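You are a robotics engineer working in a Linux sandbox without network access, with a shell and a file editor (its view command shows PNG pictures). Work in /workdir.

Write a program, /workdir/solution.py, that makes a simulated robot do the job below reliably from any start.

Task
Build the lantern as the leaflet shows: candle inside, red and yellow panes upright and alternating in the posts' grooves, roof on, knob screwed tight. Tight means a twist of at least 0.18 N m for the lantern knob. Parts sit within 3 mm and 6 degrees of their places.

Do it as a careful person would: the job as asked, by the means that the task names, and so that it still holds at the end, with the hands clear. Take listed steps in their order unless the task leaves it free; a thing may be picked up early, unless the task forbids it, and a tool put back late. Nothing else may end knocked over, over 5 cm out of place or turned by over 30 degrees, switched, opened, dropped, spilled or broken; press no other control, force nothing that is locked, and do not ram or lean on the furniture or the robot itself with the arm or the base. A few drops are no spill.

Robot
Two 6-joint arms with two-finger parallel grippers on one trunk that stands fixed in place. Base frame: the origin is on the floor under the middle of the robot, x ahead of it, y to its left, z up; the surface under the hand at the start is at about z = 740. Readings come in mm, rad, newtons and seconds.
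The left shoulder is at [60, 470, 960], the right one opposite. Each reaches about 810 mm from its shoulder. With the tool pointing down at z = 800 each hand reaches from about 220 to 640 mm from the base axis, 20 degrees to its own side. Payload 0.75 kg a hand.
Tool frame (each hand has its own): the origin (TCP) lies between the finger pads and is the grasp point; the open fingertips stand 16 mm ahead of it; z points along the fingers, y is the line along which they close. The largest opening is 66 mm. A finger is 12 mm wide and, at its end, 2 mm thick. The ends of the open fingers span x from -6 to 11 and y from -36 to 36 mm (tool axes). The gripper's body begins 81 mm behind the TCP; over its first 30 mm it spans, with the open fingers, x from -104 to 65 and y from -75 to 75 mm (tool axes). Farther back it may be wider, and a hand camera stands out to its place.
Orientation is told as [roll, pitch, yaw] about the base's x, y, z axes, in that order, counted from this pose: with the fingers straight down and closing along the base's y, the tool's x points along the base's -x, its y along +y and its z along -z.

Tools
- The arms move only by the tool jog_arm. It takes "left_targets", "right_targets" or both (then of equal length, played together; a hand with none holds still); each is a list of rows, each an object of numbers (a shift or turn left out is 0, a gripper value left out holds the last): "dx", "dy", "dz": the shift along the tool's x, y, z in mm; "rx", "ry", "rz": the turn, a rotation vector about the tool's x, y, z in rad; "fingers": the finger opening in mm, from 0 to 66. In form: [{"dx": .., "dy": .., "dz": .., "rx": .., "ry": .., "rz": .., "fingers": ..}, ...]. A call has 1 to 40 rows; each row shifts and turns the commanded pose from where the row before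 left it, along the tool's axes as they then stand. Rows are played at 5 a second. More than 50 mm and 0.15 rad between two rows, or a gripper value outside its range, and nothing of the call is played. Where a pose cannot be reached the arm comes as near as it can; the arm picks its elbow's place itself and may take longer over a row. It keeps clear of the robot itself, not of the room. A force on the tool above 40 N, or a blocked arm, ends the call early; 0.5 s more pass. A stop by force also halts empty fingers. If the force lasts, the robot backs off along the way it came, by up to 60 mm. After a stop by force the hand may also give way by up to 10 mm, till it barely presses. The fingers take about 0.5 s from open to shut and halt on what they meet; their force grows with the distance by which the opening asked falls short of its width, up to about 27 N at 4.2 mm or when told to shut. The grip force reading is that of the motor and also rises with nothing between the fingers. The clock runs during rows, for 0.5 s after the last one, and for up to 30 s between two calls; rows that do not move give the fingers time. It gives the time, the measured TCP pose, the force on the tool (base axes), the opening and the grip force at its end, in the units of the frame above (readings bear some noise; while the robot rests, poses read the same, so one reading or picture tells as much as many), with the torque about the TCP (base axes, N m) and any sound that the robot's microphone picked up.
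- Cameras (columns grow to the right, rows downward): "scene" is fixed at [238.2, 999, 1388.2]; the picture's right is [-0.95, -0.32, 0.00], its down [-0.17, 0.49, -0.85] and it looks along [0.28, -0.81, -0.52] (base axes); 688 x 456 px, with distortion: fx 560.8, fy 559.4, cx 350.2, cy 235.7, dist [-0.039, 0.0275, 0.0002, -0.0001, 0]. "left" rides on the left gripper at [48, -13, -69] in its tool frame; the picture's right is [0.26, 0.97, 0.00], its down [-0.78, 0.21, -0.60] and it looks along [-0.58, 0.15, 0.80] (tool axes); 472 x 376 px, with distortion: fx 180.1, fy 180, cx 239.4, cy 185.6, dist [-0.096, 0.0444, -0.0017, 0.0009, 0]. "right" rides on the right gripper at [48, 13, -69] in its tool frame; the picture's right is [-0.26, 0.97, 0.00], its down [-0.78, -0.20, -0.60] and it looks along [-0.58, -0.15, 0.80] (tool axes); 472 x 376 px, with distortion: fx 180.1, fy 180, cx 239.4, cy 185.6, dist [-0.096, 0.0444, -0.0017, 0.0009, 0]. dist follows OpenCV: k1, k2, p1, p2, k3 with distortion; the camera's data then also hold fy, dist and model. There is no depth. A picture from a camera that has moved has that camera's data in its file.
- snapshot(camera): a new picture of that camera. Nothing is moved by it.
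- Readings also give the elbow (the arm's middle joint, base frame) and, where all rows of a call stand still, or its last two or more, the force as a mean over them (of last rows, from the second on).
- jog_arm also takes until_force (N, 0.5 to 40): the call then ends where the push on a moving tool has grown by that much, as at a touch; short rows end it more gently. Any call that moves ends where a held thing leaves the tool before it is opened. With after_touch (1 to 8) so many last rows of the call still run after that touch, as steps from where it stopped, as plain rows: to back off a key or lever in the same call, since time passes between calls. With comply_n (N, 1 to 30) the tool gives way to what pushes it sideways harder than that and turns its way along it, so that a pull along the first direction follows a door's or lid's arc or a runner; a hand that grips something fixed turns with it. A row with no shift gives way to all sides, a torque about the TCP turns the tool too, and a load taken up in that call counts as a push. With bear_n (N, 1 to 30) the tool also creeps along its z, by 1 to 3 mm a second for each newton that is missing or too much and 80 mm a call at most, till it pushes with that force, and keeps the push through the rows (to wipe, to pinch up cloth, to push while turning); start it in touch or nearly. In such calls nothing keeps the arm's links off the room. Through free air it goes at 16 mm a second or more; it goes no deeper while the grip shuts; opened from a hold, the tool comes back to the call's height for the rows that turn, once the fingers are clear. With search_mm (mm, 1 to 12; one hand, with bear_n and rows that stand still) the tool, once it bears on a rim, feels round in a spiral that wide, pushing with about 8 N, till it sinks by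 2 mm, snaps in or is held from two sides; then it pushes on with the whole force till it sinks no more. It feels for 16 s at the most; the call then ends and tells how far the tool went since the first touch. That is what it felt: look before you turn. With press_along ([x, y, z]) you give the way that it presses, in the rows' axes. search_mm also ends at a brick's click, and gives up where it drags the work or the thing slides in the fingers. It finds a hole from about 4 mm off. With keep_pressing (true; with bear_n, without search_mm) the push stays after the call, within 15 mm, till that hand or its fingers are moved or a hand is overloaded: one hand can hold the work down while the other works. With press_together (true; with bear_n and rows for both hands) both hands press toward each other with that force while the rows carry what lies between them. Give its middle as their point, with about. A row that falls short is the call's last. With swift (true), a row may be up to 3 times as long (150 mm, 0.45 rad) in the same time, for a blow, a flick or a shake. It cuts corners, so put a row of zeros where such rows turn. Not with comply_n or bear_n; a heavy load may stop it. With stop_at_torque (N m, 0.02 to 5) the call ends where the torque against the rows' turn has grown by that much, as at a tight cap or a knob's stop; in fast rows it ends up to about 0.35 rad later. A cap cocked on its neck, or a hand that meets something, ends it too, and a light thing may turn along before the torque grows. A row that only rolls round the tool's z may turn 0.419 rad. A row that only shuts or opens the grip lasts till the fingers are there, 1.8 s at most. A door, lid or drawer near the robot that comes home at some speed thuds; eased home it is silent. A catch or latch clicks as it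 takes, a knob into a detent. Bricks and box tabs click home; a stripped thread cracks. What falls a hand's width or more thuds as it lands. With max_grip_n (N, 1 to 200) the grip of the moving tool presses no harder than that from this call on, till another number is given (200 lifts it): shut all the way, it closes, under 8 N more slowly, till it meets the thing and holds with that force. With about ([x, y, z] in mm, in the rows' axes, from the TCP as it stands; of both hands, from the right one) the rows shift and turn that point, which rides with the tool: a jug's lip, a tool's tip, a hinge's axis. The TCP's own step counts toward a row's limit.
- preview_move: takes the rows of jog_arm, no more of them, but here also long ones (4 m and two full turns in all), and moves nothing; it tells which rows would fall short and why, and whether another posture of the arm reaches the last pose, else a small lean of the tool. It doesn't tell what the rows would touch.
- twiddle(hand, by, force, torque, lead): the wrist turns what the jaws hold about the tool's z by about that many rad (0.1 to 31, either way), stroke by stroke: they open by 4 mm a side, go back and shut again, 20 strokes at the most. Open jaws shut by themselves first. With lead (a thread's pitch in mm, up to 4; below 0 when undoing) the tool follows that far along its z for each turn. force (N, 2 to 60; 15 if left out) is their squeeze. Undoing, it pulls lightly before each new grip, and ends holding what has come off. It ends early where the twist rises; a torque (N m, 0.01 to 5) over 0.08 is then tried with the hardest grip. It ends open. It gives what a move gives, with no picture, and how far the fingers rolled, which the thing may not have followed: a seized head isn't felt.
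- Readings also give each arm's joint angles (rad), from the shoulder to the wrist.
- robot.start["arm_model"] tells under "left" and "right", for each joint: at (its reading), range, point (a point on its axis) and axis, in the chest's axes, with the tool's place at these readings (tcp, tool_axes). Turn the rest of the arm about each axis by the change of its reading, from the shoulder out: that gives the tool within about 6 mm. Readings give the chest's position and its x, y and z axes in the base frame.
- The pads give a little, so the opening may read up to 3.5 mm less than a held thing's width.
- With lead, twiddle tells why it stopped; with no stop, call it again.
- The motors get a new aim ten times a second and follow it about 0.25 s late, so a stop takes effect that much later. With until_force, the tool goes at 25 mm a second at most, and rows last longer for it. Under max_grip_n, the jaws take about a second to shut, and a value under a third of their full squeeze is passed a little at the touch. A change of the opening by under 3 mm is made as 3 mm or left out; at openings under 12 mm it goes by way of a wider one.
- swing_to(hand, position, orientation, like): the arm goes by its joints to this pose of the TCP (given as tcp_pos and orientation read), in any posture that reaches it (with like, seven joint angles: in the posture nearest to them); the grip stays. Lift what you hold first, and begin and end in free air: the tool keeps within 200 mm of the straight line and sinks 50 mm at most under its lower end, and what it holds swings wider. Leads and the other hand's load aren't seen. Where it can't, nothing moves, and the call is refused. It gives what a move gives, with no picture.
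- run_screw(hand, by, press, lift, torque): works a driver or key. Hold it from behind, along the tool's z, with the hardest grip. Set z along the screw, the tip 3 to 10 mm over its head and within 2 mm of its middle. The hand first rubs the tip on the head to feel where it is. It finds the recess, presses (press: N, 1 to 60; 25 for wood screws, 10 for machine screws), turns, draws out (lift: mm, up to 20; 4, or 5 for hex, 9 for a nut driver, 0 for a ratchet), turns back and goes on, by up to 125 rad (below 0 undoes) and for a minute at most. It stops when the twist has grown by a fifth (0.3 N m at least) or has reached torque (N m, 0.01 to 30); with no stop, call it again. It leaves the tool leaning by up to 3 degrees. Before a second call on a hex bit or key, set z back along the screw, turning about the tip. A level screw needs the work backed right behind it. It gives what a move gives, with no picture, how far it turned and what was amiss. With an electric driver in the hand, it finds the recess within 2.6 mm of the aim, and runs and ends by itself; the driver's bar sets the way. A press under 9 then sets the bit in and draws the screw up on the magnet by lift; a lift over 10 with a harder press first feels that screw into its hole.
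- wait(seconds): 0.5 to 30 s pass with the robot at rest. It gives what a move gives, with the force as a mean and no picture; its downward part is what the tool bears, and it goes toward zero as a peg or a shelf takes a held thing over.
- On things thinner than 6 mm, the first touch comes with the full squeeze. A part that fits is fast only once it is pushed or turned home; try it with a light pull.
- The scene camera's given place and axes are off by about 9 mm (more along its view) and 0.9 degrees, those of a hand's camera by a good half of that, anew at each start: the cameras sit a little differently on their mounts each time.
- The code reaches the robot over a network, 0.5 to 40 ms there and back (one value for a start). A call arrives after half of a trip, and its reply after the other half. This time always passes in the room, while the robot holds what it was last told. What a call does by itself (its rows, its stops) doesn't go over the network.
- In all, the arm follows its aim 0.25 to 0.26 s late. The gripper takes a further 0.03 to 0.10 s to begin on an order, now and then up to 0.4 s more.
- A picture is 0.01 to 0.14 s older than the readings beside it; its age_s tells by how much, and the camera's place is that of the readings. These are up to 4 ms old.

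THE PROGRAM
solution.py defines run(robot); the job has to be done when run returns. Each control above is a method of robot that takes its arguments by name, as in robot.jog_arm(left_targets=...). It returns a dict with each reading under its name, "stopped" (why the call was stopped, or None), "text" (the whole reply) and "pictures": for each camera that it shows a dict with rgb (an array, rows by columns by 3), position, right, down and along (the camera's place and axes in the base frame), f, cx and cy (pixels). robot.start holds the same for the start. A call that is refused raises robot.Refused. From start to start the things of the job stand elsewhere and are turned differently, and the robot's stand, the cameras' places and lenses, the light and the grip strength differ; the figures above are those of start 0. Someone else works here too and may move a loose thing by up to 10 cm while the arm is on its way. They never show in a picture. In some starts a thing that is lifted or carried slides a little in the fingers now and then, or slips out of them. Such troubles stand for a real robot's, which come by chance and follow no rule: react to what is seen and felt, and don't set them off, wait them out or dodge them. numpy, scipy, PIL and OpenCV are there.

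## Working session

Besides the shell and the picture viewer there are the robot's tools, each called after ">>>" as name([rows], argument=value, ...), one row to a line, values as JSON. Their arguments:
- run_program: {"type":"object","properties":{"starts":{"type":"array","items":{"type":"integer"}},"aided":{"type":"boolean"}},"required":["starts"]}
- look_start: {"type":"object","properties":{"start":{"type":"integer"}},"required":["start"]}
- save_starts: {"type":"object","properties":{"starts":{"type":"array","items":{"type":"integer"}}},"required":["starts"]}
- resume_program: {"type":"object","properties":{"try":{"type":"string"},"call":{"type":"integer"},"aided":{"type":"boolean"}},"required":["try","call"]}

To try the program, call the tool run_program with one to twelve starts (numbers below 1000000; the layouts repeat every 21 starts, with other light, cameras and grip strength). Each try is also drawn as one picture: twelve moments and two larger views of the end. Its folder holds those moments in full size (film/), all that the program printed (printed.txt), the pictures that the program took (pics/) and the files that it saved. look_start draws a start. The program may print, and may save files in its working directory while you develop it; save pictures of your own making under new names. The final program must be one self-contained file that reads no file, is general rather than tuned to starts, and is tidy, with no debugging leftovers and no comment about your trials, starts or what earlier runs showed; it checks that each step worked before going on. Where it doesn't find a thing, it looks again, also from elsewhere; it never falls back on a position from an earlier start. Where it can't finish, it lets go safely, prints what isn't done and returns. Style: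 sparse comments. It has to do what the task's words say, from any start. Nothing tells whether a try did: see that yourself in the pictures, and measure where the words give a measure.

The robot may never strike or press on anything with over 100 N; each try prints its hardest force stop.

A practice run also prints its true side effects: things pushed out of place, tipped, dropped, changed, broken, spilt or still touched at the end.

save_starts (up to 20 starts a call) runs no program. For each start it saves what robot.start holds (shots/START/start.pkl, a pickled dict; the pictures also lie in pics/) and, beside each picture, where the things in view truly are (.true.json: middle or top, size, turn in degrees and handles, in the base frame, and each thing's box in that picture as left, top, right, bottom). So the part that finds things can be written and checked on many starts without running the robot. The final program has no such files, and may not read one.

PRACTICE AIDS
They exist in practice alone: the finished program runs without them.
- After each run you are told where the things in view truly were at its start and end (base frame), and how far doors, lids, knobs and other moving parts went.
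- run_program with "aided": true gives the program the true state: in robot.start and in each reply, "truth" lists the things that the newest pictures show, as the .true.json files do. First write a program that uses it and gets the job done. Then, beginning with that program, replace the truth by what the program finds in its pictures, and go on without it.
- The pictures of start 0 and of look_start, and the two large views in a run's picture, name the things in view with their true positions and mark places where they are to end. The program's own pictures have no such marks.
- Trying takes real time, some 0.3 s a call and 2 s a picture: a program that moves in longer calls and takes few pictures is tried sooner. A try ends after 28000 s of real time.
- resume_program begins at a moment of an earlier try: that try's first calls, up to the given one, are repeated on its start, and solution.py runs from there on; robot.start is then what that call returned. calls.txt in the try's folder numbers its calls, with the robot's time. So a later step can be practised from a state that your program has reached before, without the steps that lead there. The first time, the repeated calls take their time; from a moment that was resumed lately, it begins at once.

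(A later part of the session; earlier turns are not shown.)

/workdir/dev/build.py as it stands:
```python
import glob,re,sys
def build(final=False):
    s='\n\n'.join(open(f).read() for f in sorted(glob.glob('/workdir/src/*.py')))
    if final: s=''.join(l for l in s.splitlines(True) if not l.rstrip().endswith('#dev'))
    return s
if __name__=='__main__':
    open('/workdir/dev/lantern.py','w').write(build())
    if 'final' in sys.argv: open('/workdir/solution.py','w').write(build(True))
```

>>> run_program(starts=[82,88,89,92,95,96])

```text
start 82: the program ran to its end; ended at 1079 s after 571 calls; force stops 0; side effects: none; picture: runs/057_start82/film.png
truly, at the start (base frame, mm): lantern base middle [465.0, 169.0, 840.0], turned 93.0 degrees; battery candle middle [532.0, -49.0, 775.0], turned -12.0 degrees; lantern post middle [413.0, 450.0, 811.0], turned 159.0 degrees; lantern post middle [393.0, 399.0, 811.0], turned 159.0 degrees; lantern post middle [373.0, 348.0, 811.0], turned 159.0 degrees; lantern post middle [460.0, 432.0, 811.0], turned 159.0 degrees; lantern post middle [440.0, 381.0, 811.0], turned 159.0 degrees; lantern post middle [420.0, 330.0, 811.0], turned 159.0 degrees; yellow lantern pane middle [390.0, -13.0, 802.0], turned -86.0 degrees; red lantern pane middle [396.0, -106.0, 802.0], turned -86.0 degrees; yellow lantern pane middle [402.0, -199.0, 802.0], turned -86.0 degrees; red lantern pane middle [454.0, -9.0, 802.0], turned -86.0 degrees; yellow lantern pane middle [460.0, -102.0, 802.0], turned -86.0 degrees; red lantern pane middle [466.0, -195.0, 802.0], turned -86.0 degrees; lantern roof middle [633.0, 482.0, 768.0], turned -87.0 degrees; lantern knob middle [591.0, -252.0, 754.0], turned 122.0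 degrees
truly, at the end (base frame, mm): lantern base middle [465.0, 168.0, 840.0], turned 93.0 degrees; lantern post middle [405.0, 129.0, 817.0], turned -147.0 degrees; lantern post middle [469.0, 96.0, 817.0], turned -88.0 degrees; lantern post middle [401.0, 201.0, 817.0], turned 153.0 degrees; yellow lantern pane middle [437.0, 113.0, 824.0], turned -27.0 degrees; red lantern pane middle [403.0, 165.0, 824.0], turned 93.0 degrees; lantern roof middle [465.0, 169.0, 900.0], turned -87.0 degrees; lantern knob middle [465.0, 168.0, 948.0], turned -122.0 degrees; post holder middle [415.0, 390.0, 752.0], turned -111.0 degrees

start 88: the program ran to its end; ended at 1210 s after 604 calls; force stops 0; side effects: none; picture: runs/057_start88/film.png
truly, at the start (base frame, mm): lantern base middle [488.0, 102.0, 840.0], turned -81.0 degrees; battery candle middle [640.0, -6.0, 775.0], turned -72.0 degrees; lantern post middle [379.0, 413.0, 811.0], turned 174.0 degrees; lantern post middle [373.0, 359.0, 811.0], turned 174.0 degrees; lantern post middle [368.0, 304.0, 811.0], turned 174.0 degrees; lantern post middle [429.0, 408.0, 811.0], turned 174.0 degrees; lantern post middle [423.0, 353.0, 811.0], turned 174.0 degrees; lantern post middle [417.0, 299.0, 811.0], turned 174.0 degrees; yellow lantern pane middle [486.0, -104.0, 802.0], turned -90.0 degrees; red lantern pane middle [487.0, -197.0, 802.0], turned -90.0 degrees; yellow lantern pane middle [488.0, -290.0, 802.0], turned -90.0 degrees; red lantern pane middle [550.0, -103.0, 802.0], turned -90.0 degrees; yellow lantern pane middle [551.0, -196.0, 802.0], turned -90.0 degrees; red lantern pane middle [552.0, -289.0, 802.0], turned -90.0 degrees; lantern roof middle [606.0, 352.0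, 768.0], turned 172.0 degrees; lantern knob middle [418.0, -294.0, 754.0], turned 179.0 degrees
truly, at the end (base frame, mm): lantern base middle [426.0, 138.0, 840.0], turned -39.0 degrees; lantern post middle [438.0, 209.0, 817.0], turned 79.0 degrees; lantern post middle [359.0, 112.0, 817.0], turned -158.0 degrees; lantern post middle [371.0, 184.0, 817.0], turned 141.0 degrees; yellow lantern pane middle [364.0, 149.0, 824.0], turned 81.0 degrees; yellow lantern pane middle [465.0, 186.0, 824.0], turned 141.0 degrees; red lantern pane middle [405.0, 196.0, 824.0], turned -160.0 degrees; lantern roof middle [427.0, 138.0, 900.0], turned 140.0 degrees; lantern knob middle [426.0, 138.0, 948.0], turned -136.0 degrees; post holder middle [398.0, 356.0, 752.0], turned -96.0 degrees

start 89: the program ran to its end; ended at 1189 s after 584 calls; force stops 0; side effects: none; picture: runs/057_start89/film.png
truly, at the start (base frame, mm): lantern base middle [446.0, 83.0, 840.0], turned -160.0 degrees; battery candle middle [681.0, 83.0, 775.0], turned -178.0 degrees; lantern post middle [401.0, 359.0, 811.0], turned -178.0 degrees; lantern post middle [403.0, 304.0, 811.0], turned -178.0 degrees; lantern post middle [404.0, 249.0, 811.0], turned -178.0 degrees; lantern post middle [451.0, 360.0, 811.0], turned -178.0 degrees; lantern post middle [453.0, 305.0, 811.0], turned -178.0 degrees; lantern post middle [454.0, 250.0, 811.0], turned -178.0 degrees; yellow lantern pane middle [588.0, -196.0, 802.0], turned -102.0 degrees; red lantern pane middle [568.0, -286.0, 802.0], turned -102.0 degrees; yellow lantern pane middle [549.0, -377.0, 802.0], turned -102.0 degrees; red lantern pane middle [651.0, -209.0, 802.0], turned -102.0 degrees; yellow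 lantern pane middle [631.0, -300.0, 802.0], turned -102.0 degrees; red lantern pane middle [611.0, -391.0, 802.0], turned -102.0 degrees; lantern roof middle [639.0, 379.0, 768.0], turned 89.0 degrees; lantern knob middle [416.0, -78.0, 754.0], turned -40.0 degrees
truly, at the end (base frame, mm): lantern base middle [407.0, 92.0, 840.0], turned -171.0 degrees; lantern roof middle [406.0, 92.0, 900.0], turned 69.0 degrees; lantern knob middle [407.0, 92.0, 948.0], turned -143.0 degrees; post holder middle [427.0, 305.0, 752.0], turned -88.0 degrees

start 92: the program ran to its end; ended at 2121 s after 1211 calls; force stops 0; side effects: none; picture: runs/057_start92/film.png
truly, at the start (base frame, mm): lantern base middle [614.0, 88.0, 840.0], turned 76.0 degrees; battery candle middle [466.0, 112.0, 775.0], turned 41.0 degrees; lantern post middle [392.0, 338.0, 811.0], turned -180.0 degrees; lantern post middle [392.0, 283.0, 811.0], turned -180.0 degrees; lantern post middle [392.0, 228.0, 811.0], turned -180.0 degrees; lantern post middle [442.0, 338.0, 811.0], turned -180.0 degrees; lantern post middle [442.0, 283.0, 811.0], turned -180.0 degrees; lantern post middle [442.0, 228.0, 811.0], turned -180.0 degrees; yellow lantern pane middle [469.0, -148.0, 802.0], turned -73.0 degrees; red lantern pane middle [497.0, -237.0, 802.0], turned -73.0 degrees; yellow lantern pane middle [525.0, -325.0, 802.0], turned -73.0 degrees; red lantern pane middle [530.0, -129.0, 802.0], turned -73.0 degrees; yellow lantern pane middle [558.0, -217.0, 802.0], turned -73.0 degrees; red lantern pane middle [586.0, -306.0, 802.0], turned -73.0 degrees; lantern roof middle [622.0, 402.0, 768.0], turned 5.0 degrees; lantern knob middle [417.0, -14.0, 754.0], turned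 -67.0 degrees
truly, at the end (base frame, mm): lantern roof middle [422.0, 489.0, 900.0], turned 58.0 degrees; lantern knob middle [421.0, 489.0, 948.0], turned -104.0 degrees; post holder middle [417.0, 283.0, 752.0], turned -90.0 degrees

start 95: the program ran to its end; ended at 1261 s after 648 calls; force stops 0; side effects: none; picture: runs/057_start95/film.png
truly, at the start (base frame, mm): lantern base middle [527.0, 123.0, 840.0], turned 177.0 degrees; battery candle middle [382.0, -131.0, 775.0], turned -89.0 degrees; lantern post middle [400.0, 403.0, 811.0], turned 178.0 degrees; lantern post middle [398.0, 348.0, 811.0], turned 178.0 degrees; lantern post middle [396.0, 293.0, 811.0], turned 178.0 degrees; lantern post middle [450.0, 401.0, 811.0], turned 178.0 degrees; lantern post middle [448.0, 346.0, 811.0], turned 178.0 degrees; lantern post middle [446.0, 291.0, 811.0], turned 178.0 degrees; yellow lantern pane middle [500.0, -96.0, 802.0], turned -104.0 degrees; red lantern pane middle [478.0, -187.0, 802.0], turned -104.0 degrees; yellow lantern pane middle [456.0, -277.0, 802.0], turned -104.0 degrees; red lantern pane middle [562.0, -112.0, 802.0], turned -104.0 degrees; yellow lantern pane middle [540.0, -202.0, 802.0], turned -104.0 degrees; red lantern pane middle [518.0, -292.0, 802.0], turned -104.0 degrees; lantern roof middle [608.0, 379.0, 768.0], turned -93.0 degrees; lantern knob middle [707.0, -224.0, 754.0], turned 29.0 degrees
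truly, at the end (base frame, mm): lantern base middle [442.0, 134.0, 840.0], turned 140.0 degrees; lantern post middle [497.0, 87.0, 817.0], turned -40.0 degrees; lantern post middle [510.0, 158.0, 817.0], turned 20.0 degrees; lantern post middle [374.0, 109.0, 817.0], turned -160.0 degrees; lantern post middle [429.0, 63.0, 817.0], turned -99.0 degrees; yellow lantern pane middle [402.0, 86.0, 824.0], turned -40.0 degrees; red lantern pane middle [463.0, 76.0, 824.0], turned 20.0 degrees; lantern roof middle [442.0, 134.0, 900.0], turned -101.0 degrees; lantern knob middle [442.0, 134.0, 948.0], turned -148.0 degrees; post holder middle [423.0, 347.0, 752.0], turned -92.0 degrees

start 96: the program ran to its end; ended at 1228 s after 604 calls; force stops 0; side effects: none; picture: runs/057_start96/film.png
truly, at the start (base frame, mm): lantern base middle [635.0, 112.0, 840.0], turned -86.0 degrees; battery candle middle [690.0, -76.0, 775.0], turned 12.0 degrees; lantern post middle [411.0, 453.0, 811.0], turned -163.0 degrees; lantern post middle [427.0, 400.0, 811.0], turned -163.0 degrees; lantern post middle [443.0, 347.0, 811.0], turned -163.0 degrees; lantern post middle [459.0, 467.0, 811.0], turned -163.0 degrees; lantern post middle [475.0, 414.0, 811.0], turned -163.0 degrees; lantern post middle [491.0, 361.0, 811.0], turned -163.0 degrees; yellow lantern pane middle [426.0, -91.0, 802.0], turned -85.0 degrees; red lantern pane middle [433.0, -184.0, 802.0], turned -85.0 degrees; yellow lantern pane middle [441.0, -277.0, 802.0], turned -85.0 degrees; red lantern pane middle [490.0, -86.0, 802.0], turned -85.0 degrees; yellow lantern pane middle [497.0, -179.0, 802.0], turned -85.0 degrees; red lantern pane middle [504.0, -272.0, 802.0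], turned -85.0 degrees; lantern roof middle [677.0, 486.0, 768.0], turned -17.0 degrees; lantern knob middle [600.0, -83.0, 754.0], turned -108.0 degrees
truly, at the end (base frame, mm): lantern base middle [459.0, 190.0, 840.0], turned -41.0 degrees; lantern post middle [472.0, 261.0, 817.0], turned 79.0 degrees; lantern post middle [391.0, 167.0, 817.0], turned -161.0 degrees; lantern post middle [404.0, 237.0, 817.0], turned 139.0 degrees; yellow lantern pane middle [397.0, 202.0, 824.0], turned -102.0 degrees; red lantern pane middle [438.0, 249.0, 824.0], turned -160.0 degrees; lantern roof middle [459.0, 190.0, 900.0], turned -40.0 degrees; lantern knob middle [459.0, 190.0, 948.0], turned 120.0 degrees; post holder middle [451.0, 407.0, 752.0], turned -73.0 degrees
```

View /workdir/runs/057_start92/film.png

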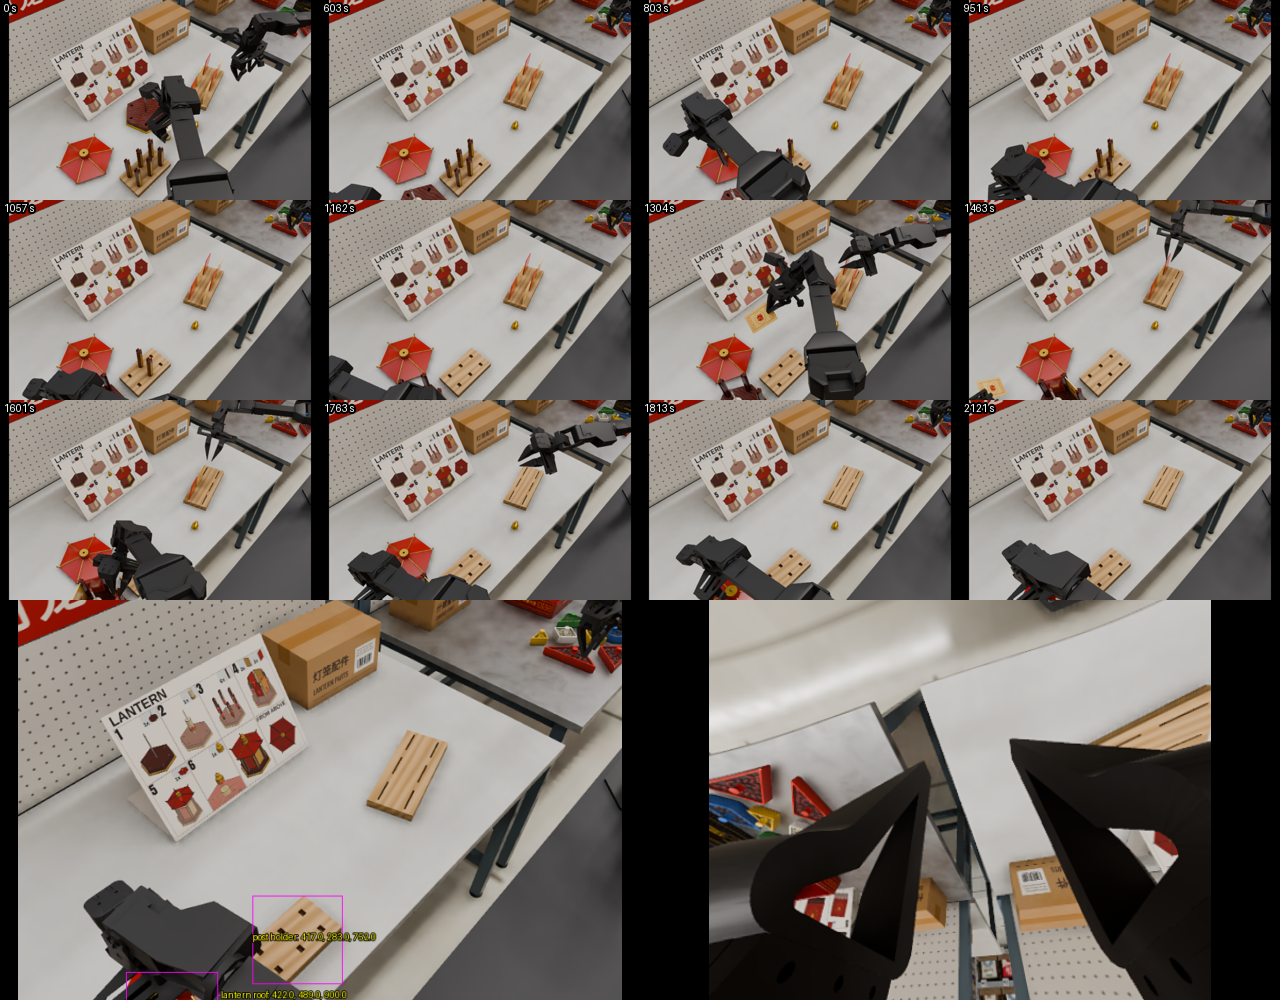

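```bash
cd /workdir; cat runs/057_*/printed.txt; ls runs/057_start92; ls runs/057_start92/pics | wc -l; head -5 runs/057_start92/calls.txt | cut -c1-200; grep -n "wait" runs/057_start92/calls.txt | cut -c1-100; cat dev/pic.py dev/mont.py
```

```text
calls.txt
film
film.png
pics
printed.txt
solution.py
878
1 0.8 s swing_to
2 6.7 s jog_arm
3 7.5 s swing_to
4 11.0 s jog_arm
5 11.0 s snapshot
207:207 390.1 s wait
318:318 565.9 s wait
429:429 754.1 s wait
import sys,glob,os
run=sys.argv[1]
snaps=[l.split() for l in open(f'/workdir/runs/{run}/calls.txt') if 'snapshot' in l]
pics=sorted(p for p in glob.glob(f'/workdir/runs/{run}/pics/*.png') if not os.path.basename(p).startswith('000'))
pics.sort(key=lambda p:int(os.path.basename(p).split('_')[0]))
assert len(snaps)==len(pics),(len(snaps),len(pics))
a=[float(x) for x in sys.argv[2:]]
for s,p in zip(snaps,pics):
    if any(lo<=float(s[1])<=hi for lo,hi in zip(a[::2],a[1::2])): print(s[0],s[1],os.path.basename(p)[:-4],end='; ')
import sys,cv2,numpy as np
def mont(ims,out,cols=3,s=1.0,labels=None):
    L=[cv2.resize(a,None,fx=s,fy=s,interpolation=cv2.INTER_CUBIC) if s!=1 else a.copy() for a in ims]
    H=max(a.shape[0] for a in L); W=max(a.shape[1] for a in L)
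    rows=(len(L)+cols-1)//cols; M=np.zeros((rows*H,cols*W,3),np.uint8)
    for i,a in enumerate(L):
        if labels: cv2.putText(a,str(labels[i]),(3,14),0,.5,(0,255,0),1)
        M[i//cols*H:i//cols*H+a.shape[0],i%cols*W:i%cols*W+a.shape[1]]=a
    cv2.imwrite(out,M)
if __name__=='__main__':
    cols=int(sys.argv[1]); s=float(sys.argv[2]); fs=sys.argv[3:]
    mont([cv2.imread(f) for f in fs],'/workdir/tmp/m.png',cols,s,[f.split('/')[-1] for f in fs])
```

```bash
cd /workdir && python3 dev/pic.py 057_start92 170 260 745 860
```

```text
62 170.6 080_left; 72 194.6 092_left; 79 207.9 100_left; 80 208.5 101_scene; 83 222.3 105_left; 85 224.0 107_left; 92 242.5 115_scene; 93 242.5 116_left; 95 245.1 118_scene; 96 245.1 119_left; 98 249.0 121_scene; 99 249.1 122_left; 101 251.8 124_left; 103 253.5 126_left; 425 746.6 451_left; 430 754.1 456_scene; 432 758.3 458_scene; 433 758.3 459_left; 435 761.5 461_scene; 436 761.6 462_left; 438 766.4 464_scene; 439 766.5 465_left; 441 770.7 467_left; 443 772.4 469_left; 448 781.0 474_scene; 449 781.1 475_left; 451 784.1 477_scene; 452 784.1 478_left; 454 788.3 480_scene; 455 788.4 481_left; 457 793.0 483_left; 459 794.7 485_left; 464 803.2 490_scene; 465 803.2 491_left; 467 807.9 493_scene; 468 807.9 494_left; 470 810.9 496_scene; 471 810.9 497_left; 473 815.1 499_left; 475 816.9 501_left; 477 819.0 503_left; 482 833.1 508_scene; 483 833.1 509_left; 485 840.1 511_scene; 486 840.1 512_left; 488 843.5 514_scene; 489 843.5 515_left; 491 848.2 517_left; 496 858.0 522_scene; 497 858.0 523_left; 
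```

```bash
cd /workdir && P=runs/057_start92/pics; python3 dev/mont.py 3 0.9 $P/115_scene.png $P/116_left.png $P/126_left.png $P/118_scene.png $P/119_left.png $P/107_left.png $P/121_scene.png $P/122_left.png $P/100_left.png; sed -n 88,135p runs/057_start92/calls.txt | tr '\n' ';'
```

```text
88 228.9 s jog_arm;89 230.4 s jog_arm;90 239.3 s jog_arm;91 242.5 s jog_arm;92 242.5 s snapshot;93 242.5 s snapshot;94 245.1 s jog_arm;95 245.1 s snapshot;96 245.1 s snapshot;97 249.0 s jog_arm;98 249.0 s snapshot;99 249.1 s snapshot;100 251.8 s jog_arm;101 251.8 s snapshot;102 253.5 s jog_arm;103 253.5 s snapshot;104 255.8 s jog_arm;105 258.0 s jog_arm;106 259.7 s jog_arm;107 263.4 s jog_arm;108 263.4 s snapshot;109 263.4 s snapshot;110 267.7 s jog_arm;111 267.7 s snapshot;112 267.7 s snapshot;113 270.5 s jog_arm;114 270.5 s snapshot;115 270.5 s snapshot;116 272.9 s jog_arm;117 272.9 s snapshot;118 274.6 s jog_arm;119 274.6 s snapshot;120 277.0 s jog_arm;121 277.0 s snapshot;122 279.3 s jog_arm;123 281.2 s jog_arm;124 282.9 s jog_arm;125 286.1 s jog_arm;126 286.1 s snapshot;127 286.1 s snapshot;128 288.8 s jog_arm;129 288.8 s snapshot;130 288.8 s snapshot;131 292.3 s jog_arm;132 292.3 s snapshot;133 292.3 s snapshot;134 295.1 s jog_arm;135 295.1 s snapshot;
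```

View /workdir/tmp/m.png

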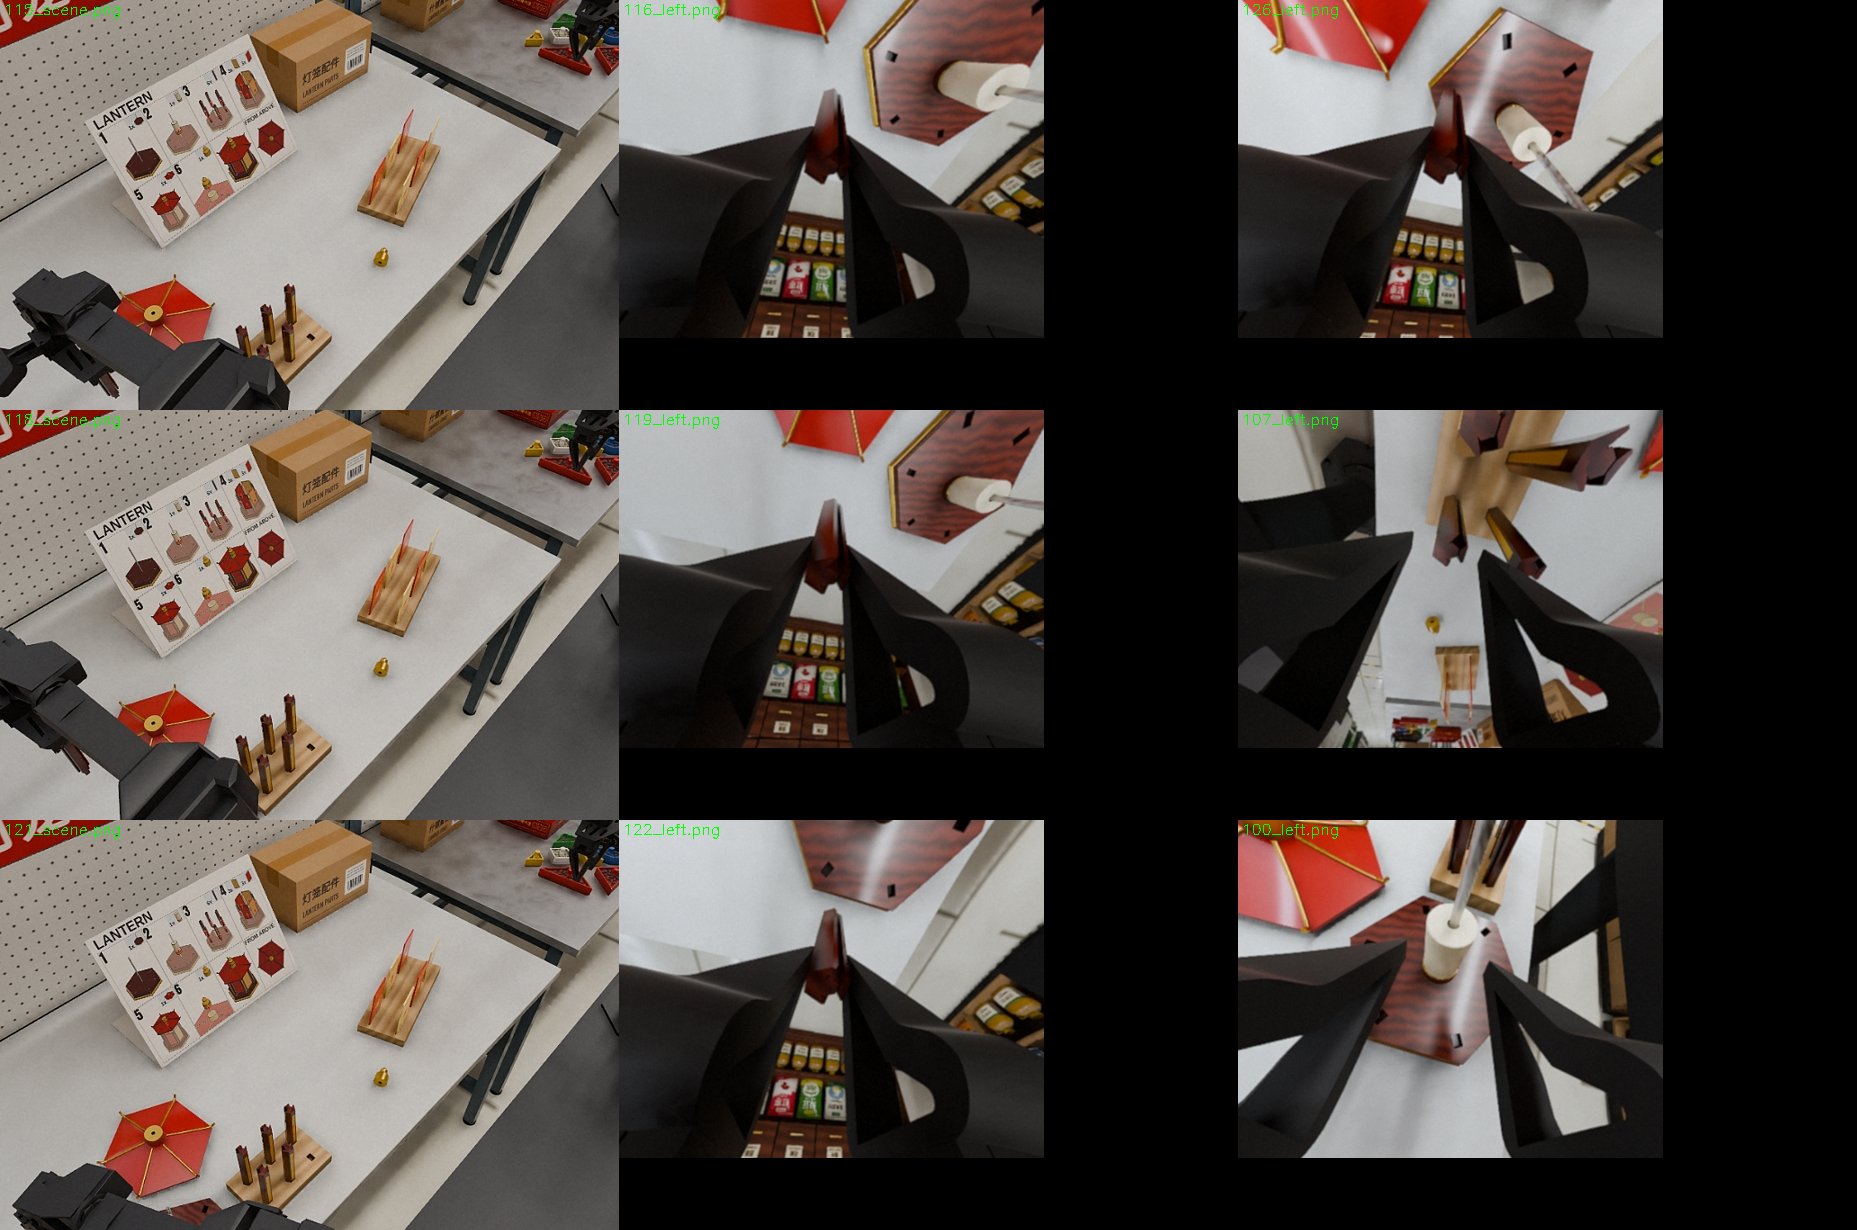

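```bash
cd /workdir && cp dev/probe.py solution.py
```

```text
(no output)
```

>>> run_program(starts=[92,113,98,99,100,101])

```text
start 92: the program ran to its end; ended at 1668 s after 871 calls; force stops 0; side effects: none; picture: runs/058_start92/film.png
truly, at the start (base frame, mm): lantern base middle [614.0, 88.0, 840.0], turned 76.0 degrees; battery candle middle [466.0, 112.0, 775.0], turned 41.0 degrees; lantern post middle [392.0, 338.0, 811.0], turned -180.0 degrees; lantern post middle [392.0, 283.0, 811.0], turned -180.0 degrees; lantern post middle [392.0, 228.0, 811.0], turned -180.0 degrees; lantern post middle [442.0, 338.0, 811.0], turned -180.0 degrees; lantern post middle [442.0, 283.0, 811.0], turned -180.0 degrees; lantern post middle [442.0, 228.0, 811.0], turned -180.0 degrees; yellow lantern pane middle [469.0, -148.0, 802.0], turned -73.0 degrees; red lantern pane middle [497.0, -237.0, 802.0], turned -73.0 degrees; yellow lantern pane middle [525.0, -325.0, 802.0], turned -73.0 degrees; red lantern pane middle [530.0, -129.0, 802.0], turned -73.0 degrees; yellow lantern pane middle [558.0, -217.0, 802.0], turned -73.0 degrees; red lantern pane middle [586.0, -306.0, 802.0], turned -73.0 degrees; lantern roof middle [622.0, 402.0, 768.0], turned 5.0 degrees; lantern knob middle [417.0, -14.0, 754.0], turned -67.0 degrees
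truly, at the end (base frame, mm): lantern roof middle [420.0, 486.0, 900.0], turned -1.0 degrees; lantern knob middle [420.0, 486.0, 948.0], turned 160.0 degrees; post holder middle [416.0, 283.0, 752.0], turned -90.0 degrees
  TROUBLE 316 the post 1 does not go in @mount_post/fit/insert/push_home
  TROUBLE 594 the pane 0 is not where it was @mount_pane/fit/insert
  TROUBLE 732 the knob is not where it was @mount_knob/mount/fit/fetch/take/sight/sight
END n=871 t=1668.2 cpu=173

start 113: the program ran to its end; ended at 1246 s after 625 calls; force stops 0; side effects: none; picture: runs/058_start113/film.png
truly, at the start (base frame, mm): lantern base middle [614.0, 88.0, 840.0], turned 76.0 degrees; battery candle middle [466.0, 112.0, 775.0], turned 41.0 degrees; lantern post middle [392.0, 338.0, 811.0], turned -180.0 degrees; lantern post middle [392.0, 283.0, 811.0], turned -180.0 degrees; lantern post middle [392.0, 228.0, 811.0], turned -180.0 degrees; lantern post middle [442.0, 338.0, 811.0], turned -180.0 degrees; lantern post middle [442.0, 283.0, 811.0], turned -180.0 degrees; lantern post middle [442.0, 228.0, 811.0], turned -180.0 degrees; yellow lantern pane middle [469.0, -148.0, 802.0], turned -73.0 degrees; red lantern pane middle [497.0, -237.0, 802.0], turned -73.0 degrees; yellow lantern pane middle [525.0, -325.0, 802.0], turned -73.0 degrees; red lantern pane middle [530.0, -129.0, 802.0], turned -73.0 degrees; yellow lantern pane middle [558.0, -217.0, 802.0], turned -73.0 degrees; red lantern pane middle [586.0, -306.0, 802.0], turned -73.0 degrees; lantern roof middle [622.0, 402.0, 768.0], turned 5.0 degrees; lantern knob middle [417.0, -14.0, 754.0], turned -67.0 degrees
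truly, at the end (base frame, mm): lantern base middle [419.0, 488.0, 840.0], turned 59.0 degrees; lantern post middle [456.0, 549.0, 817.0], turned 58.0 degrees; lantern post middle [384.0, 551.0, 817.0], turned 119.0 degrees; lantern post middle [347.0, 489.0, 817.0], turned 179.0 degrees; red lantern pane middle [419.0, 551.0, 824.0], turned 179.0 degrees; yellow lantern pane middle [365.0, 520.0, 824.0], turned -121.0 degrees; lantern roof middle [418.0, 488.0, 900.0], turned -1.0 degrees; lantern knob middle [419.0, 488.0, 948.0], turned -124.0 degrees; post holder middle [417.0, 283.0, 752.0], turned -90.0 degrees
END n=625 t=1245.7 cpu=107

start 98: the program ran to its end; ended at 1163 s after 572 calls; force stops 0; side effects: none; picture: runs/058_start98/film.png
truly, at the start (base frame, mm): lantern base middle [633.0, 238.0, 840.0], turned -119.0 degrees; battery candle middle [435.0, 282.0, 775.0], turned -15.0 degrees; lantern post middle [390.0, 462.0, 811.0], turned -177.0 degrees; lantern post middle [393.0, 407.0, 811.0], turned -177.0 degrees; lantern post middle [396.0, 352.0, 811.0], turned -177.0 degrees; lantern post middle [440.0, 465.0, 811.0], turned -177.0 degrees; lantern post middle [443.0, 410.0, 811.0], turned -177.0 degrees; lantern post middle [446.0, 355.0, 811.0], turned -177.0 degrees; yellow lantern pane middle [382.0, 28.0, 802.0], turned -93.0 degrees; red lantern pane middle [377.0, -65.0, 802.0], turned -93.0 degrees; yellow lantern pane middle [372.0, -158.0, 802.0], turned -93.0 degrees; red lantern pane middle [446.0, 25.0, 802.0], turned -93.0 degrees; yellow lantern pane middle [441.0, -68.0, 802.0], turned -93.0 degrees; red lantern pane middle [436.0, -161.0, 802.0], turned -93.0 degrees; lantern roof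 middle [640.0, 579.0, 768.0], turned 90.0 degrees; lantern knob middle [607.0, -119.0, 754.0], turned 20.0 degrees
truly, at the end (base frame, mm): lantern base middle [420.0, 626.0, 840.0], turned -37.0 degrees; lantern post middle [363.0, 670.0, 817.0], turned 143.0 degrees; lantern post middle [429.0, 698.0, 817.0], turned 83.0 degrees; lantern post middle [354.0, 598.0, 817.0], turned -156.0 degrees; yellow lantern pane middle [396.0, 684.0, 824.0], turned 23.0 degrees; red lantern pane middle [358.0, 633.0, 824.0], turned -97.0 degrees; lantern roof middle [420.0, 626.0, 900.0], turned 83.0 degrees; lantern knob middle [420.0, 626.0, 948.0], turned -76.0 degrees; post holder middle [417.0, 408.0, 752.0], turned -87.0 degrees; red red date dish middle [471.0, -786.0, 762.0], turned 2.0 degrees
END n=572 t=1162.5 cpu=115

start 99: the program ran to its end; ended at 1087 s after 550 calls; force stops 0; side effects: none; picture: runs/058_start99/film.png
truly, at the start (base frame, mm): lantern base middle [526.0, 251.0, 840.0], turned 168.0 degrees; battery candle middle [633.0, 12.0, 775.0], turned 110.0 degrees; lantern post middle [373.0, 536.0, 811.0], turned 173.0 degrees; lantern post middle [366.0, 482.0, 811.0], turned 173.0 degrees; lantern post middle [358.0, 427.0, 811.0], turned 173.0 degrees; lantern post middle [422.0, 530.0, 811.0], turned 173.0 degrees; lantern post middle [415.0, 475.0, 811.0], turned 173.0 degrees; lantern post middle [408.0, 421.0, 811.0], turned 173.0 degrees; yellow lantern pane middle [416.0, 25.0, 802.0], turned -71.0 degrees; red lantern pane middle [447.0, -62.0, 802.0], turned -71.0 degrees; yellow lantern pane middle [478.0, -150.0, 802.0], turned -71.0 degrees; red lantern pane middle [477.0, 46.0, 802.0], turned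 -71.0 degrees; yellow lantern pane middle [507.0, -41.0, 802.0], turned -71.0 degrees; red lantern pane middle [538.0, -129.0, 802.0], turned -71.0 degrees; lantern roof middle [579.0, 497.0, 768.0], turned 85.0 degrees; lantern knob middle [384.0, -241.0, 754.0], turned -83.0 degrees
truly, at the end (base frame, mm): lantern base middle [465.0, 259.0, 840.0], turned 149.0 degrees; lantern post middle [466.0, 331.0, 817.0], turned 90.0 degrees; yellow lantern pane middle [434.0, 313.0, 824.0], turned -150.0 degrees; lantern roof middle [465.0, 258.0, 900.0], turned 29.0 degrees; lantern knob middle [465.0, 259.0, 948.0], turned -129.0 degrees; post holder middle [390.0, 478.0, 752.0], turned -97.0 degrees; red red date dish middle [471.0, -786.0, 762.0], turned 2.0 degrees
  TROUBLE 292 the pane 1 is not where it was @mount_pane/fit/insert
  TROUBLE 325 the pane 4 is not where it was @mount_pane/fit/insert
END n=550 t=1086.9 cpu=99

start 100: the program ran to its end; ended at 1147 s after 592 calls; force stops 0; side effects: none; picture: runs/058_start100/film.png
truly, at the start (base frame, mm): lantern base middle [604.0, 153.0, 840.0], turned 168.0 degrees; battery candle middle [402.0, 84.0, 775.0], turned -174.0 degrees; lantern post middle [427.0, 510.0, 811.0], turned 166.0 degrees; lantern post middle [414.0, 456.0, 811.0], turned 166.0 degrees; lantern post middle [401.0, 403.0, 811.0], turned 166.0 degrees; lantern post middle [475.0, 498.0, 811.0], turned 166.0 degrees; lantern post middle [462.0, 445.0, 811.0], turned 166.0 degrees; lantern post middle [449.0, 391.0, 811.0], turned 166.0 degrees; yellow lantern pane middle [543.0, -83.0, 802.0], turned -110.0 degrees; red lantern pane middle [511.0, -170.0, 802.0], turned -110.0 degrees; yellow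 lantern pane middle [478.0, -257.0, 802.0], turned -110.0 degrees; red lantern pane middle [603.0, -105.0, 802.0], turned -110.0 degrees; yellow lantern pane middle [571.0, -193.0, 802.0], turned -110.0 degrees; red lantern pane middle [538.0, -280.0, 802.0], turned -110.0 degrees; lantern roof middle [656.0, 406.0, 768.0], turned 179.0 degrees; lantern knob middle [404.0, -125.0, 754.0], turned -131.0 degrees
truly, at the end (base frame, mm): lantern base middle [465.0, 221.0, 840.0], turned 89.0 degrees; lantern post middle [527.0, 184.0, 817.0], turned -33.0 degrees; lantern post middle [403.0, 257.0, 817.0], turned 149.0 degrees; lantern post middle [528.0, 256.0, 817.0], turned 30.0 degrees; lantern post middle [465.0, 293.0, 817.0], turned 89.0 degrees; red lantern pane middle [496.0, 274.0, 824.0], turned 150.0 degrees; yellow lantern pane middle [434.0, 275.0, 824.0], turned -150.0 degrees; lantern roof middle [465.0, 220.0, 900.0], turned 150.0 degrees; lantern knob middle [465.0, 221.0, 948.0], turned -152.0 degrees; post holder middle [438.0, 451.0, 752.0], turned -104.0 degrees
END n=592 t=1147.3 cpu=125

start 101: the program ran to its end; ended at 1074 s after 548 calls; force stops 0; side effects: none; picture: runs/058_start101/film.png
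truly, at the start (base frame, mm): lantern base middle [515.0, 185.0, 840.0], turned 69.0 degrees; battery candle middle [520.0, -334.0, 775.0], turned -91.0 degrees; lantern post middle [387.0, 488.0, 811.0], turned 174.0 degrees; lantern post middle [381.0, 433.0, 811.0], turned 174.0 degrees; lantern post middle [375.0, 378.0, 811.0], turned 174.0 degrees; lantern post middle [437.0, 482.0, 811.0], turned 174.0 degrees; lantern post middle [431.0, 427.0, 811.0], turned 174.0 degrees; lantern post middle [425.0, 373.0, 811.0], turned 174.0 degrees; yellow lantern pane middle [405.0, -5.0, 802.0], turned -89.0 degrees; red lantern pane middle [406.0, -98.0, 802.0], turned -89.0 degrees; yellow lantern pane middle [408.0, -191.0, 802.0], turned -89.0 degrees; red lantern pane middle [469.0, -4.0, 802.0], turned -89.0 degrees; yellow lantern pane middle [470.0, -97.0, 802.0], turned -89.0 degrees; red lantern pane middle [472.0, -190.0, 802.0], turned -89.0 degrees; lantern roof middle [622.0, 470.0, 768.0], turned -100.0 degrees; lantern knob middle [562.0, -105.0, 754.0], turned 87.0 degrees
truly, at the end (base frame, mm): lantern base middle [428.0, 198.0, 840.0], turned 89.0 degrees; lantern post middle [492.0, 233.0, 817.0], turned 29.0 degrees; lantern post middle [367.0, 236.0, 817.0], turned 149.0 degrees; lantern post middle [430.0, 271.0, 817.0], turned 88.0 degrees; red lantern pane middle [399.0, 254.0, 824.0], turned -151.0 degrees; lantern roof middle [429.0, 198.0, 900.0], turned -151.0 degrees; lantern knob middle [428.0, 198.0, 948.0], turned -140.0 degrees; post holder middle [405.0, 430.0, 752.0], turned -97.0 degrees
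END n=548 t=1074.4 cpu=99
```

```bash
cd /workdir && python3 dev/build.py final; awk '/^fetch post/{p=1} p{print} /TROUBLE/{n++} /^fetch pane/{exit}' runs/058_start92/out.txt | grep -v "watch\|STEP\|shut\|sight" | sed 's/rot=\[[^]]*\]//; s/  */ /g' | cut -c1-110 | awk '/shown|bears/{printf "%s;", $0; next} {print}' | sed 's/shown post . //g; s/\[[-0. ]*\]//g; s/bears //g' | head -120
```

```text
fetch post 2 0.3 l0 [488. 493. 769.]
 [50. 50. 0.]  4.4; [ 0. 100. 60.]  4.8; [100. 50. 60.]  4.8; insp inhand=[ 0.1 0.2 -1.9 0.1 0. -2.3] fit=0.83/75
 over  t=251 tip=[ 0.1 0.3 20.3] Fz=3.4
 tried t=253 tip=[0.3 0.5 7.6] Fz=2.6
 tried t=254 tip=[0. 0.3 4.7] Fz=6.7
 home t=255 tip=[ 0.9 -0.1 0.9] Fz=8.7
 seated post 2 [ 0.6 -0. -0.6] 0.93/20
fetch post 0 0.4 l0 [453. 556. 769.]
 [ 0. 100. 0.]  4.4; [100. 50. 0.]  4.4; [ 50. 100. 60.]  4.5; insp inhand=[-0.1 -0.5 -3. 0.2 0.2 1.3] fit=0.87/60
 over  t=292 tip=[ 0.4 0.5 20.5] Fz=3.2
 tried t=294 tip=[-0.3 0.3 7. ] Fz=1.6
 tried t=295 tip=[-0. 0.5 1.9] Fz=3.1
 home t=296 tip=[ 0.4 -0.2 -2.7] Fz=7.2
 seated post 0 [ 0.5 0.3 -1.8] 0.86/36
fetch post 1 0.2 l0 [453. 431. 769.]
 [100. 100. 0.]  4.6; [100. 100. 0.]  4.9; [ 50. 150. 60.]  5.0; insp inhand=[-0.3 1. -0. 0.3 0.3 -2.7] fit=0.84/74
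 over  t=339 tip=[-1.1 0.5 19.6] Fz=2.1
 tried t=341 tip=[ 0.7 2.6 12.6] Fz=11.3
 [150. 100. 60.]  5.0; [ 0. 200. 0.]  5.2; [100. 200. 0.]  5.3; insp inhand=[-0.5 0.6 -3.3 -1.6 0.2 -2.8] fit=0.71/73
 over  t=365 tip=[-0.4 -0.7 18.8] Fz=2.9
 tried t=367 tip=[ 1.3 2.6 14.8] Fz=13.0
 [100. 100. 0.]  5.2; [ 50. -100. 0.]  5.3; [150. 200. 60.]  5.4; insp inhand=[ 0. -2.8 -4.4 -1.6 0.1 -3.1] fit=0.83/80
 over [0. 1.5] t=394 tip=[ 1.1 1.3 19.5] Fz=3.2
 tried t=396 tip=[ 1.5 4.3 12.9] Fz=11.0
 [ 50. 150. 60.]  5.5; [-50. 200. 60.]  5.5; [150. 100. 60.]  5.5; insp inhand=[-0.9 -5.1 -5.2 -3.4 0.5 -3.1] fit=0.87/79
 over [ 0. -1.5] t=416 tip=[-1. -3.7 17.6] Fz=2.8
 over [ 0. -1.5] t=418 tip=[ 1.1 -2.6 21.2] Fz=3.4
 over [ 0. -1.5] t=421 tip=[ 0.5 -2. 21.3] Fz=3.0
 tried t=423 tip=[ 2. 1.7 14.1] Fz=13.9
 [50. 0. 0.]  5.2; scene 16 1.0; left 84 0.77; insp inhand=[-1.3 -8.2 -5.3 -5.3 0.7 -3.4] fit=0.79/85
 over [1.5 0. ] t=430 tip=[ 1.3 0.3 20. ] Fz=2.9
 tried t=432 tip=[ 0.6 2.4 11.4] Fz=11.2
 [ 50. -200. 0.]  5.2; [50. 0. 0.]  5.2; scene 15 0.93; left 86 0.81; insp inhand=[-1.4 -9.4 -4.7 -5.8 0.8 -4. ] fit=0.81/86
 over [-1.5 0. ] t=446 tip=[-0.7 0.5 19.5] Fz=3.3
 tried t=448 tip=[-1. 0.5 12. ] Fz=8.9
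 [ 50. -100. 0.]  4.9; scene 15 0.93; left 81 0.9; insp inhand=[-0.5 -8.9 -4.6 -5.4 0.3 -3.2] fit=0.90/82
 over  t=457 tip=[ 0.6 -1.6 19.6] Fz=3.3
 over  t=459 tip=[ 0.5 0.4 19.3] Fz=2.3
 tried t=461 tip=[ 0.3 1.6 12.1] Fz=10.2
 TROUBLE 231 the post 1 does not go in @mount_post/fit/insert/push_home
fetch post 1 0.0 l0 [453. 431. 769.]
 [ 50. -100. 0.]  5.5; [200. 100. 0.]  5.6; [50. 0. 0.]  5.5; scene 15 1.0; left 86 0.79; insp inhand=[-0.5 -9.5 -4.7 -5.9 0.3 -3.1] fit=0.78/86
 over  t=482 tip=[-1.4 -2.4 15.9] Fz=4.0
 over  t=484 tip=[-1. -1.9 18.6] Fz=3.1
 over  t=487 tip=[-0.4 -1.7 19.3] Fz=3.4
 tried t=489 tip=[ 1.1 3.5 14.2] Fz=13.1
 [ 0. -50. 60.]  5.1; [150. 100. 60.]  5.5; [ 100. -150. 60.]  5.6; insp inhand=[ -1.4 -13. -4. -8. 0.7 -2.9] fit=0.83/88
 over  t=508 tip=[ 0.1 -0.6 18.8] Fz=3.9
 tried t=510 tip=[ 1.4 4.8 14. ] Fz=14.0
 [ 150. -150. 0.]  5.0; [100. 100. 0.]  5.2; scene 22 1.0; left 94 0.89; insp inhand=[ -2. -17.8 -2.8 -10.6 0.9 -3.9] fit=0.90/94
 over [0. 1.5] t=531 tip=[ 0.2 0.5 19.5] Fz=3.0
 tried t=533 tip=[ 0.5 3.9 12.7] Fz=12.4
 [ 50. -150. 60.]  3.7; scene 72 0.97; left 95 0.86; insp inhand=[ -2. -20.2 -1.8 -11.7 0.9 -4.2] fit=0.86/97
 over [ 0. -1.5] t=544 tip=[-1.3 -1.9 18.7] Fz=3.4
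 over [ 0. -1.5] t=546 tip=[-0.6 -1.9 18.8] Fz=3.0
 tried t=548 tip=[ 0.3 2.4 15. ] Fz=14.2
 [ 150. -150. 0.]  3.8; scene 22 1.0; left 100 0.9; insp inhand=[ -2.6 -23.5 -0.9 -13.6 1.1 -4. ] fit=0.89/100
 over [1.5 0. ] t=560 tip=[ 0.2 0.4 19.8] Fz=3.2
 over [1.5 0. ] t=562 tip=[ 1.5 1.8 20. ] Fz=3.6
 over [1.5 0. ] t=564 tip=[ 0.8 0.1 21.4] Fz=3.2
 tried t=567 tip=[ 3.8 9. 16.7] Fz=16.4
 [ 100. -250. 60.]  3.2; scene 77 1.0; left 113 0.88; insp inhand=[ -3.1 -31.5 -1.5 -18.4 1.3 -3.8] fit=0.88/113
 over [-1.5 0. ] t=580 tip=[-3.3 -0.3 17.1] Fz=3.3
 over [-1.5 0. ] t=582 tip=[-2.3 0.4 19.7] Fz=4.3
 tried t=584 tip=[-2.3 2.6 14.1] Fz=13.7
 [ 0. -250. 60.]  2.8; scene 75 0.99; left 114 0.9; insp inhand=[ -2.8 -33.5 -1. -19.8 1.1 -3.3] fit=0.89/114
 over  t=600 tip=[ 0.1 -0.6 18.3] Fz=3.5
 tried t=602 tip=[-0.8 2.3 12. ] Fz=9.5
 TROUBLE 316 the post 1 does not go in @mount_post/fit/insert/push_home
fetch post 1 0.1 l0 [452. 431. 769.]
 [ 100. -250. 60.]  2.8; scene 93 0.97; left 117 0.95; insp inhand=[ -1.9 -35. -0.3 -20.6 0.6 -3.3] fit=0.95/117
 over  t=618 tip=[-2. -1. 19.3] Fz=3.1
 over  t=620 tip=[ 0.3 -0.3 20.8] Fz=3.1
 tried t=622 tip=[ 0.4 3.1 12.1] Fz=10.4
 [ 50. -250. 0.]  3.1; scene 67 0.97; left 120 0.95; insp inhand=[ -1.8 -36.9 0.2 -21.9 0.6 -3.1] fit=0.95/120
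 over  t=635 tip=[-1.7 -0.2 18. ] Fz=3.7
 over  t=637 tip=[-1.1 -0.7 19.1] Fz=1.7
 over  t=640 tip=[ 0.5 0.9 20.4] Fz=3.3
 tried t=641 tip=[ 0.6 3.8 11.8] Fz=11.3
 [ 150. -250. 0.]  2.7; scene 95 0.99; left 121 0.93; insp inhand=[ -2. -39.3 1.8 -23. 0.6 -3.4] fit=0.93/122
 over [0. 1.5] t=656 tip=[-1.8 -0.8 17.4] Fz=2.9
 over [0. 1.5] t=658 tip=[ 0.1 3.7 22.3] Fz=4.4
 over [0. 1.5] t=660 tip=[ 0. 2.4 19.9] Fz=4.2
 tried t=662 tip=[ 1.9 6.5 14.6] Fz=11.2
 [ 0. -250. 60.]  3.2; scene 73 0.99; left 125 0.94; insp inhand=[ -1.1 -41.7 1.3 -24.3 0.1 -3. ] fit=0.94/125
 over [ 0. -1.5] t=678 tip=[ 0.5 -1.1 18.9] Fz=2.8
 tried t=680 tip=[ 0.5 1.9 12.2] Fz=9.8
 [ 150. -250. 0.]  3.2; scene 95 1.0; left 129 0.93; insp inhand=[ -1.2 -42.9 1.7 -25.2 0.1 -2.7] fit=0.93/129
 over [1.5 0. ] t=695 tip=[ 1.9 0.6 21. ] Fz=2.7
 tried t=697 tip=[ 4.3 7.3 17. ] Fz=13.6
 [ 100. -250. 60.]  3.1; scene 106 0.99; left 134 0.92; insp inhand=[ -2. -48.6 1.8 -27.8 0.5 -3.1] fit=0.92/133
 over [-1.5 0. ] t=710 tip=[-2. 0.2 20.3] Fz=3.7
 tried t=712 tip=[-0.4 3.3 12.6] Fz=9.5
 [200. 150. 0.]  2.8; scene 25 1.0; left 135 0.93; insp inhand=[ -1.1 -50.1 2.2 -29. -0. -2.7] fit=0.93/135
 over  t=727 tip=[-0.3 -0.7 19.4] Fz=2.9
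 tried t=729 tip=[0.2 0.7 9. ] Fz=4.3
 tried t=731 tip=[0.4 0.9 4.2] Fz=6.7
 home t=732 tip=[ 0.7 1.4 -1.4] Fz=5.9
 seated post 1 [ 0.5 -0.5 -2.4] 0.92/85
fetch post 3 0.4 l0 [380. 556. 769.]
 [50. 50. 0.]  4.5; [150. 0. 60.]  4.6; [150. 50. 0.]  4.8; insp inhand=[-1.7 -0.1 -0.9 0.1 1.2 0.2] fit=0.86/77
 over  t=772 tip=[ 1.1 1.9 20.6] Fz=2.8
 over  t=774 tip=[-0.3 -1.3 20.3] Fz=2.5
 over  t=776 tip=[ 1.2 1.2 20.7] Fz=2.4
 tried t=778 tip=[-0.2 -0.9 8.2] Fz=3.1
 tried t=780 tip=[-0.3 -1.1 1.9] Fz=2.6
 home t=781 tip=[-0.5 -1.3 -2.5] Fz=6.1
 seated post 3 [ 0.3 0.2 -2.5] 0.86/41
fetch post 5 0.7 l-15 [381. 430. 769.]
 [150. 100. 0.]  1.6; scene 33 0.94; left 45 0.72; insp inhand=[-1.1 0.5 -0.5 -0.1 0.7 -0.5] fit=0.75/45
 over  t=823 tip=[ 1.2 -0.9 18.2] Fz=2.0
 over  t=825 tip=[ 0.7 -0.9 20.9] Fz=3.1
 tried t=827 tip=[-0.3 0.4 7.5] Fz=1.9
 tried t=829 tip=[-0.5 0.6 2.4] Fz=2.7
 home t=830 tip=[-0.3 0.4 -2.3] Fz=3.9
 seated post 5  0.00/0
fetch post 4 0.5 l0 [345. 494. 769.]
 [200. 50. 0.]  5.0; [100. 100. 60.]  5.0; [100. 150. 0.]  5.1; insp inhand=[ 0.1 -0.4 -3.9 0.2 0.1 1.3] fit=0.85/60
 over  t=871 tip=[-1.3 -1.2 19.3] Fz=2.3
 over  t=873 tip=[-0.1 0.4 20.2] Fz=4.0
```

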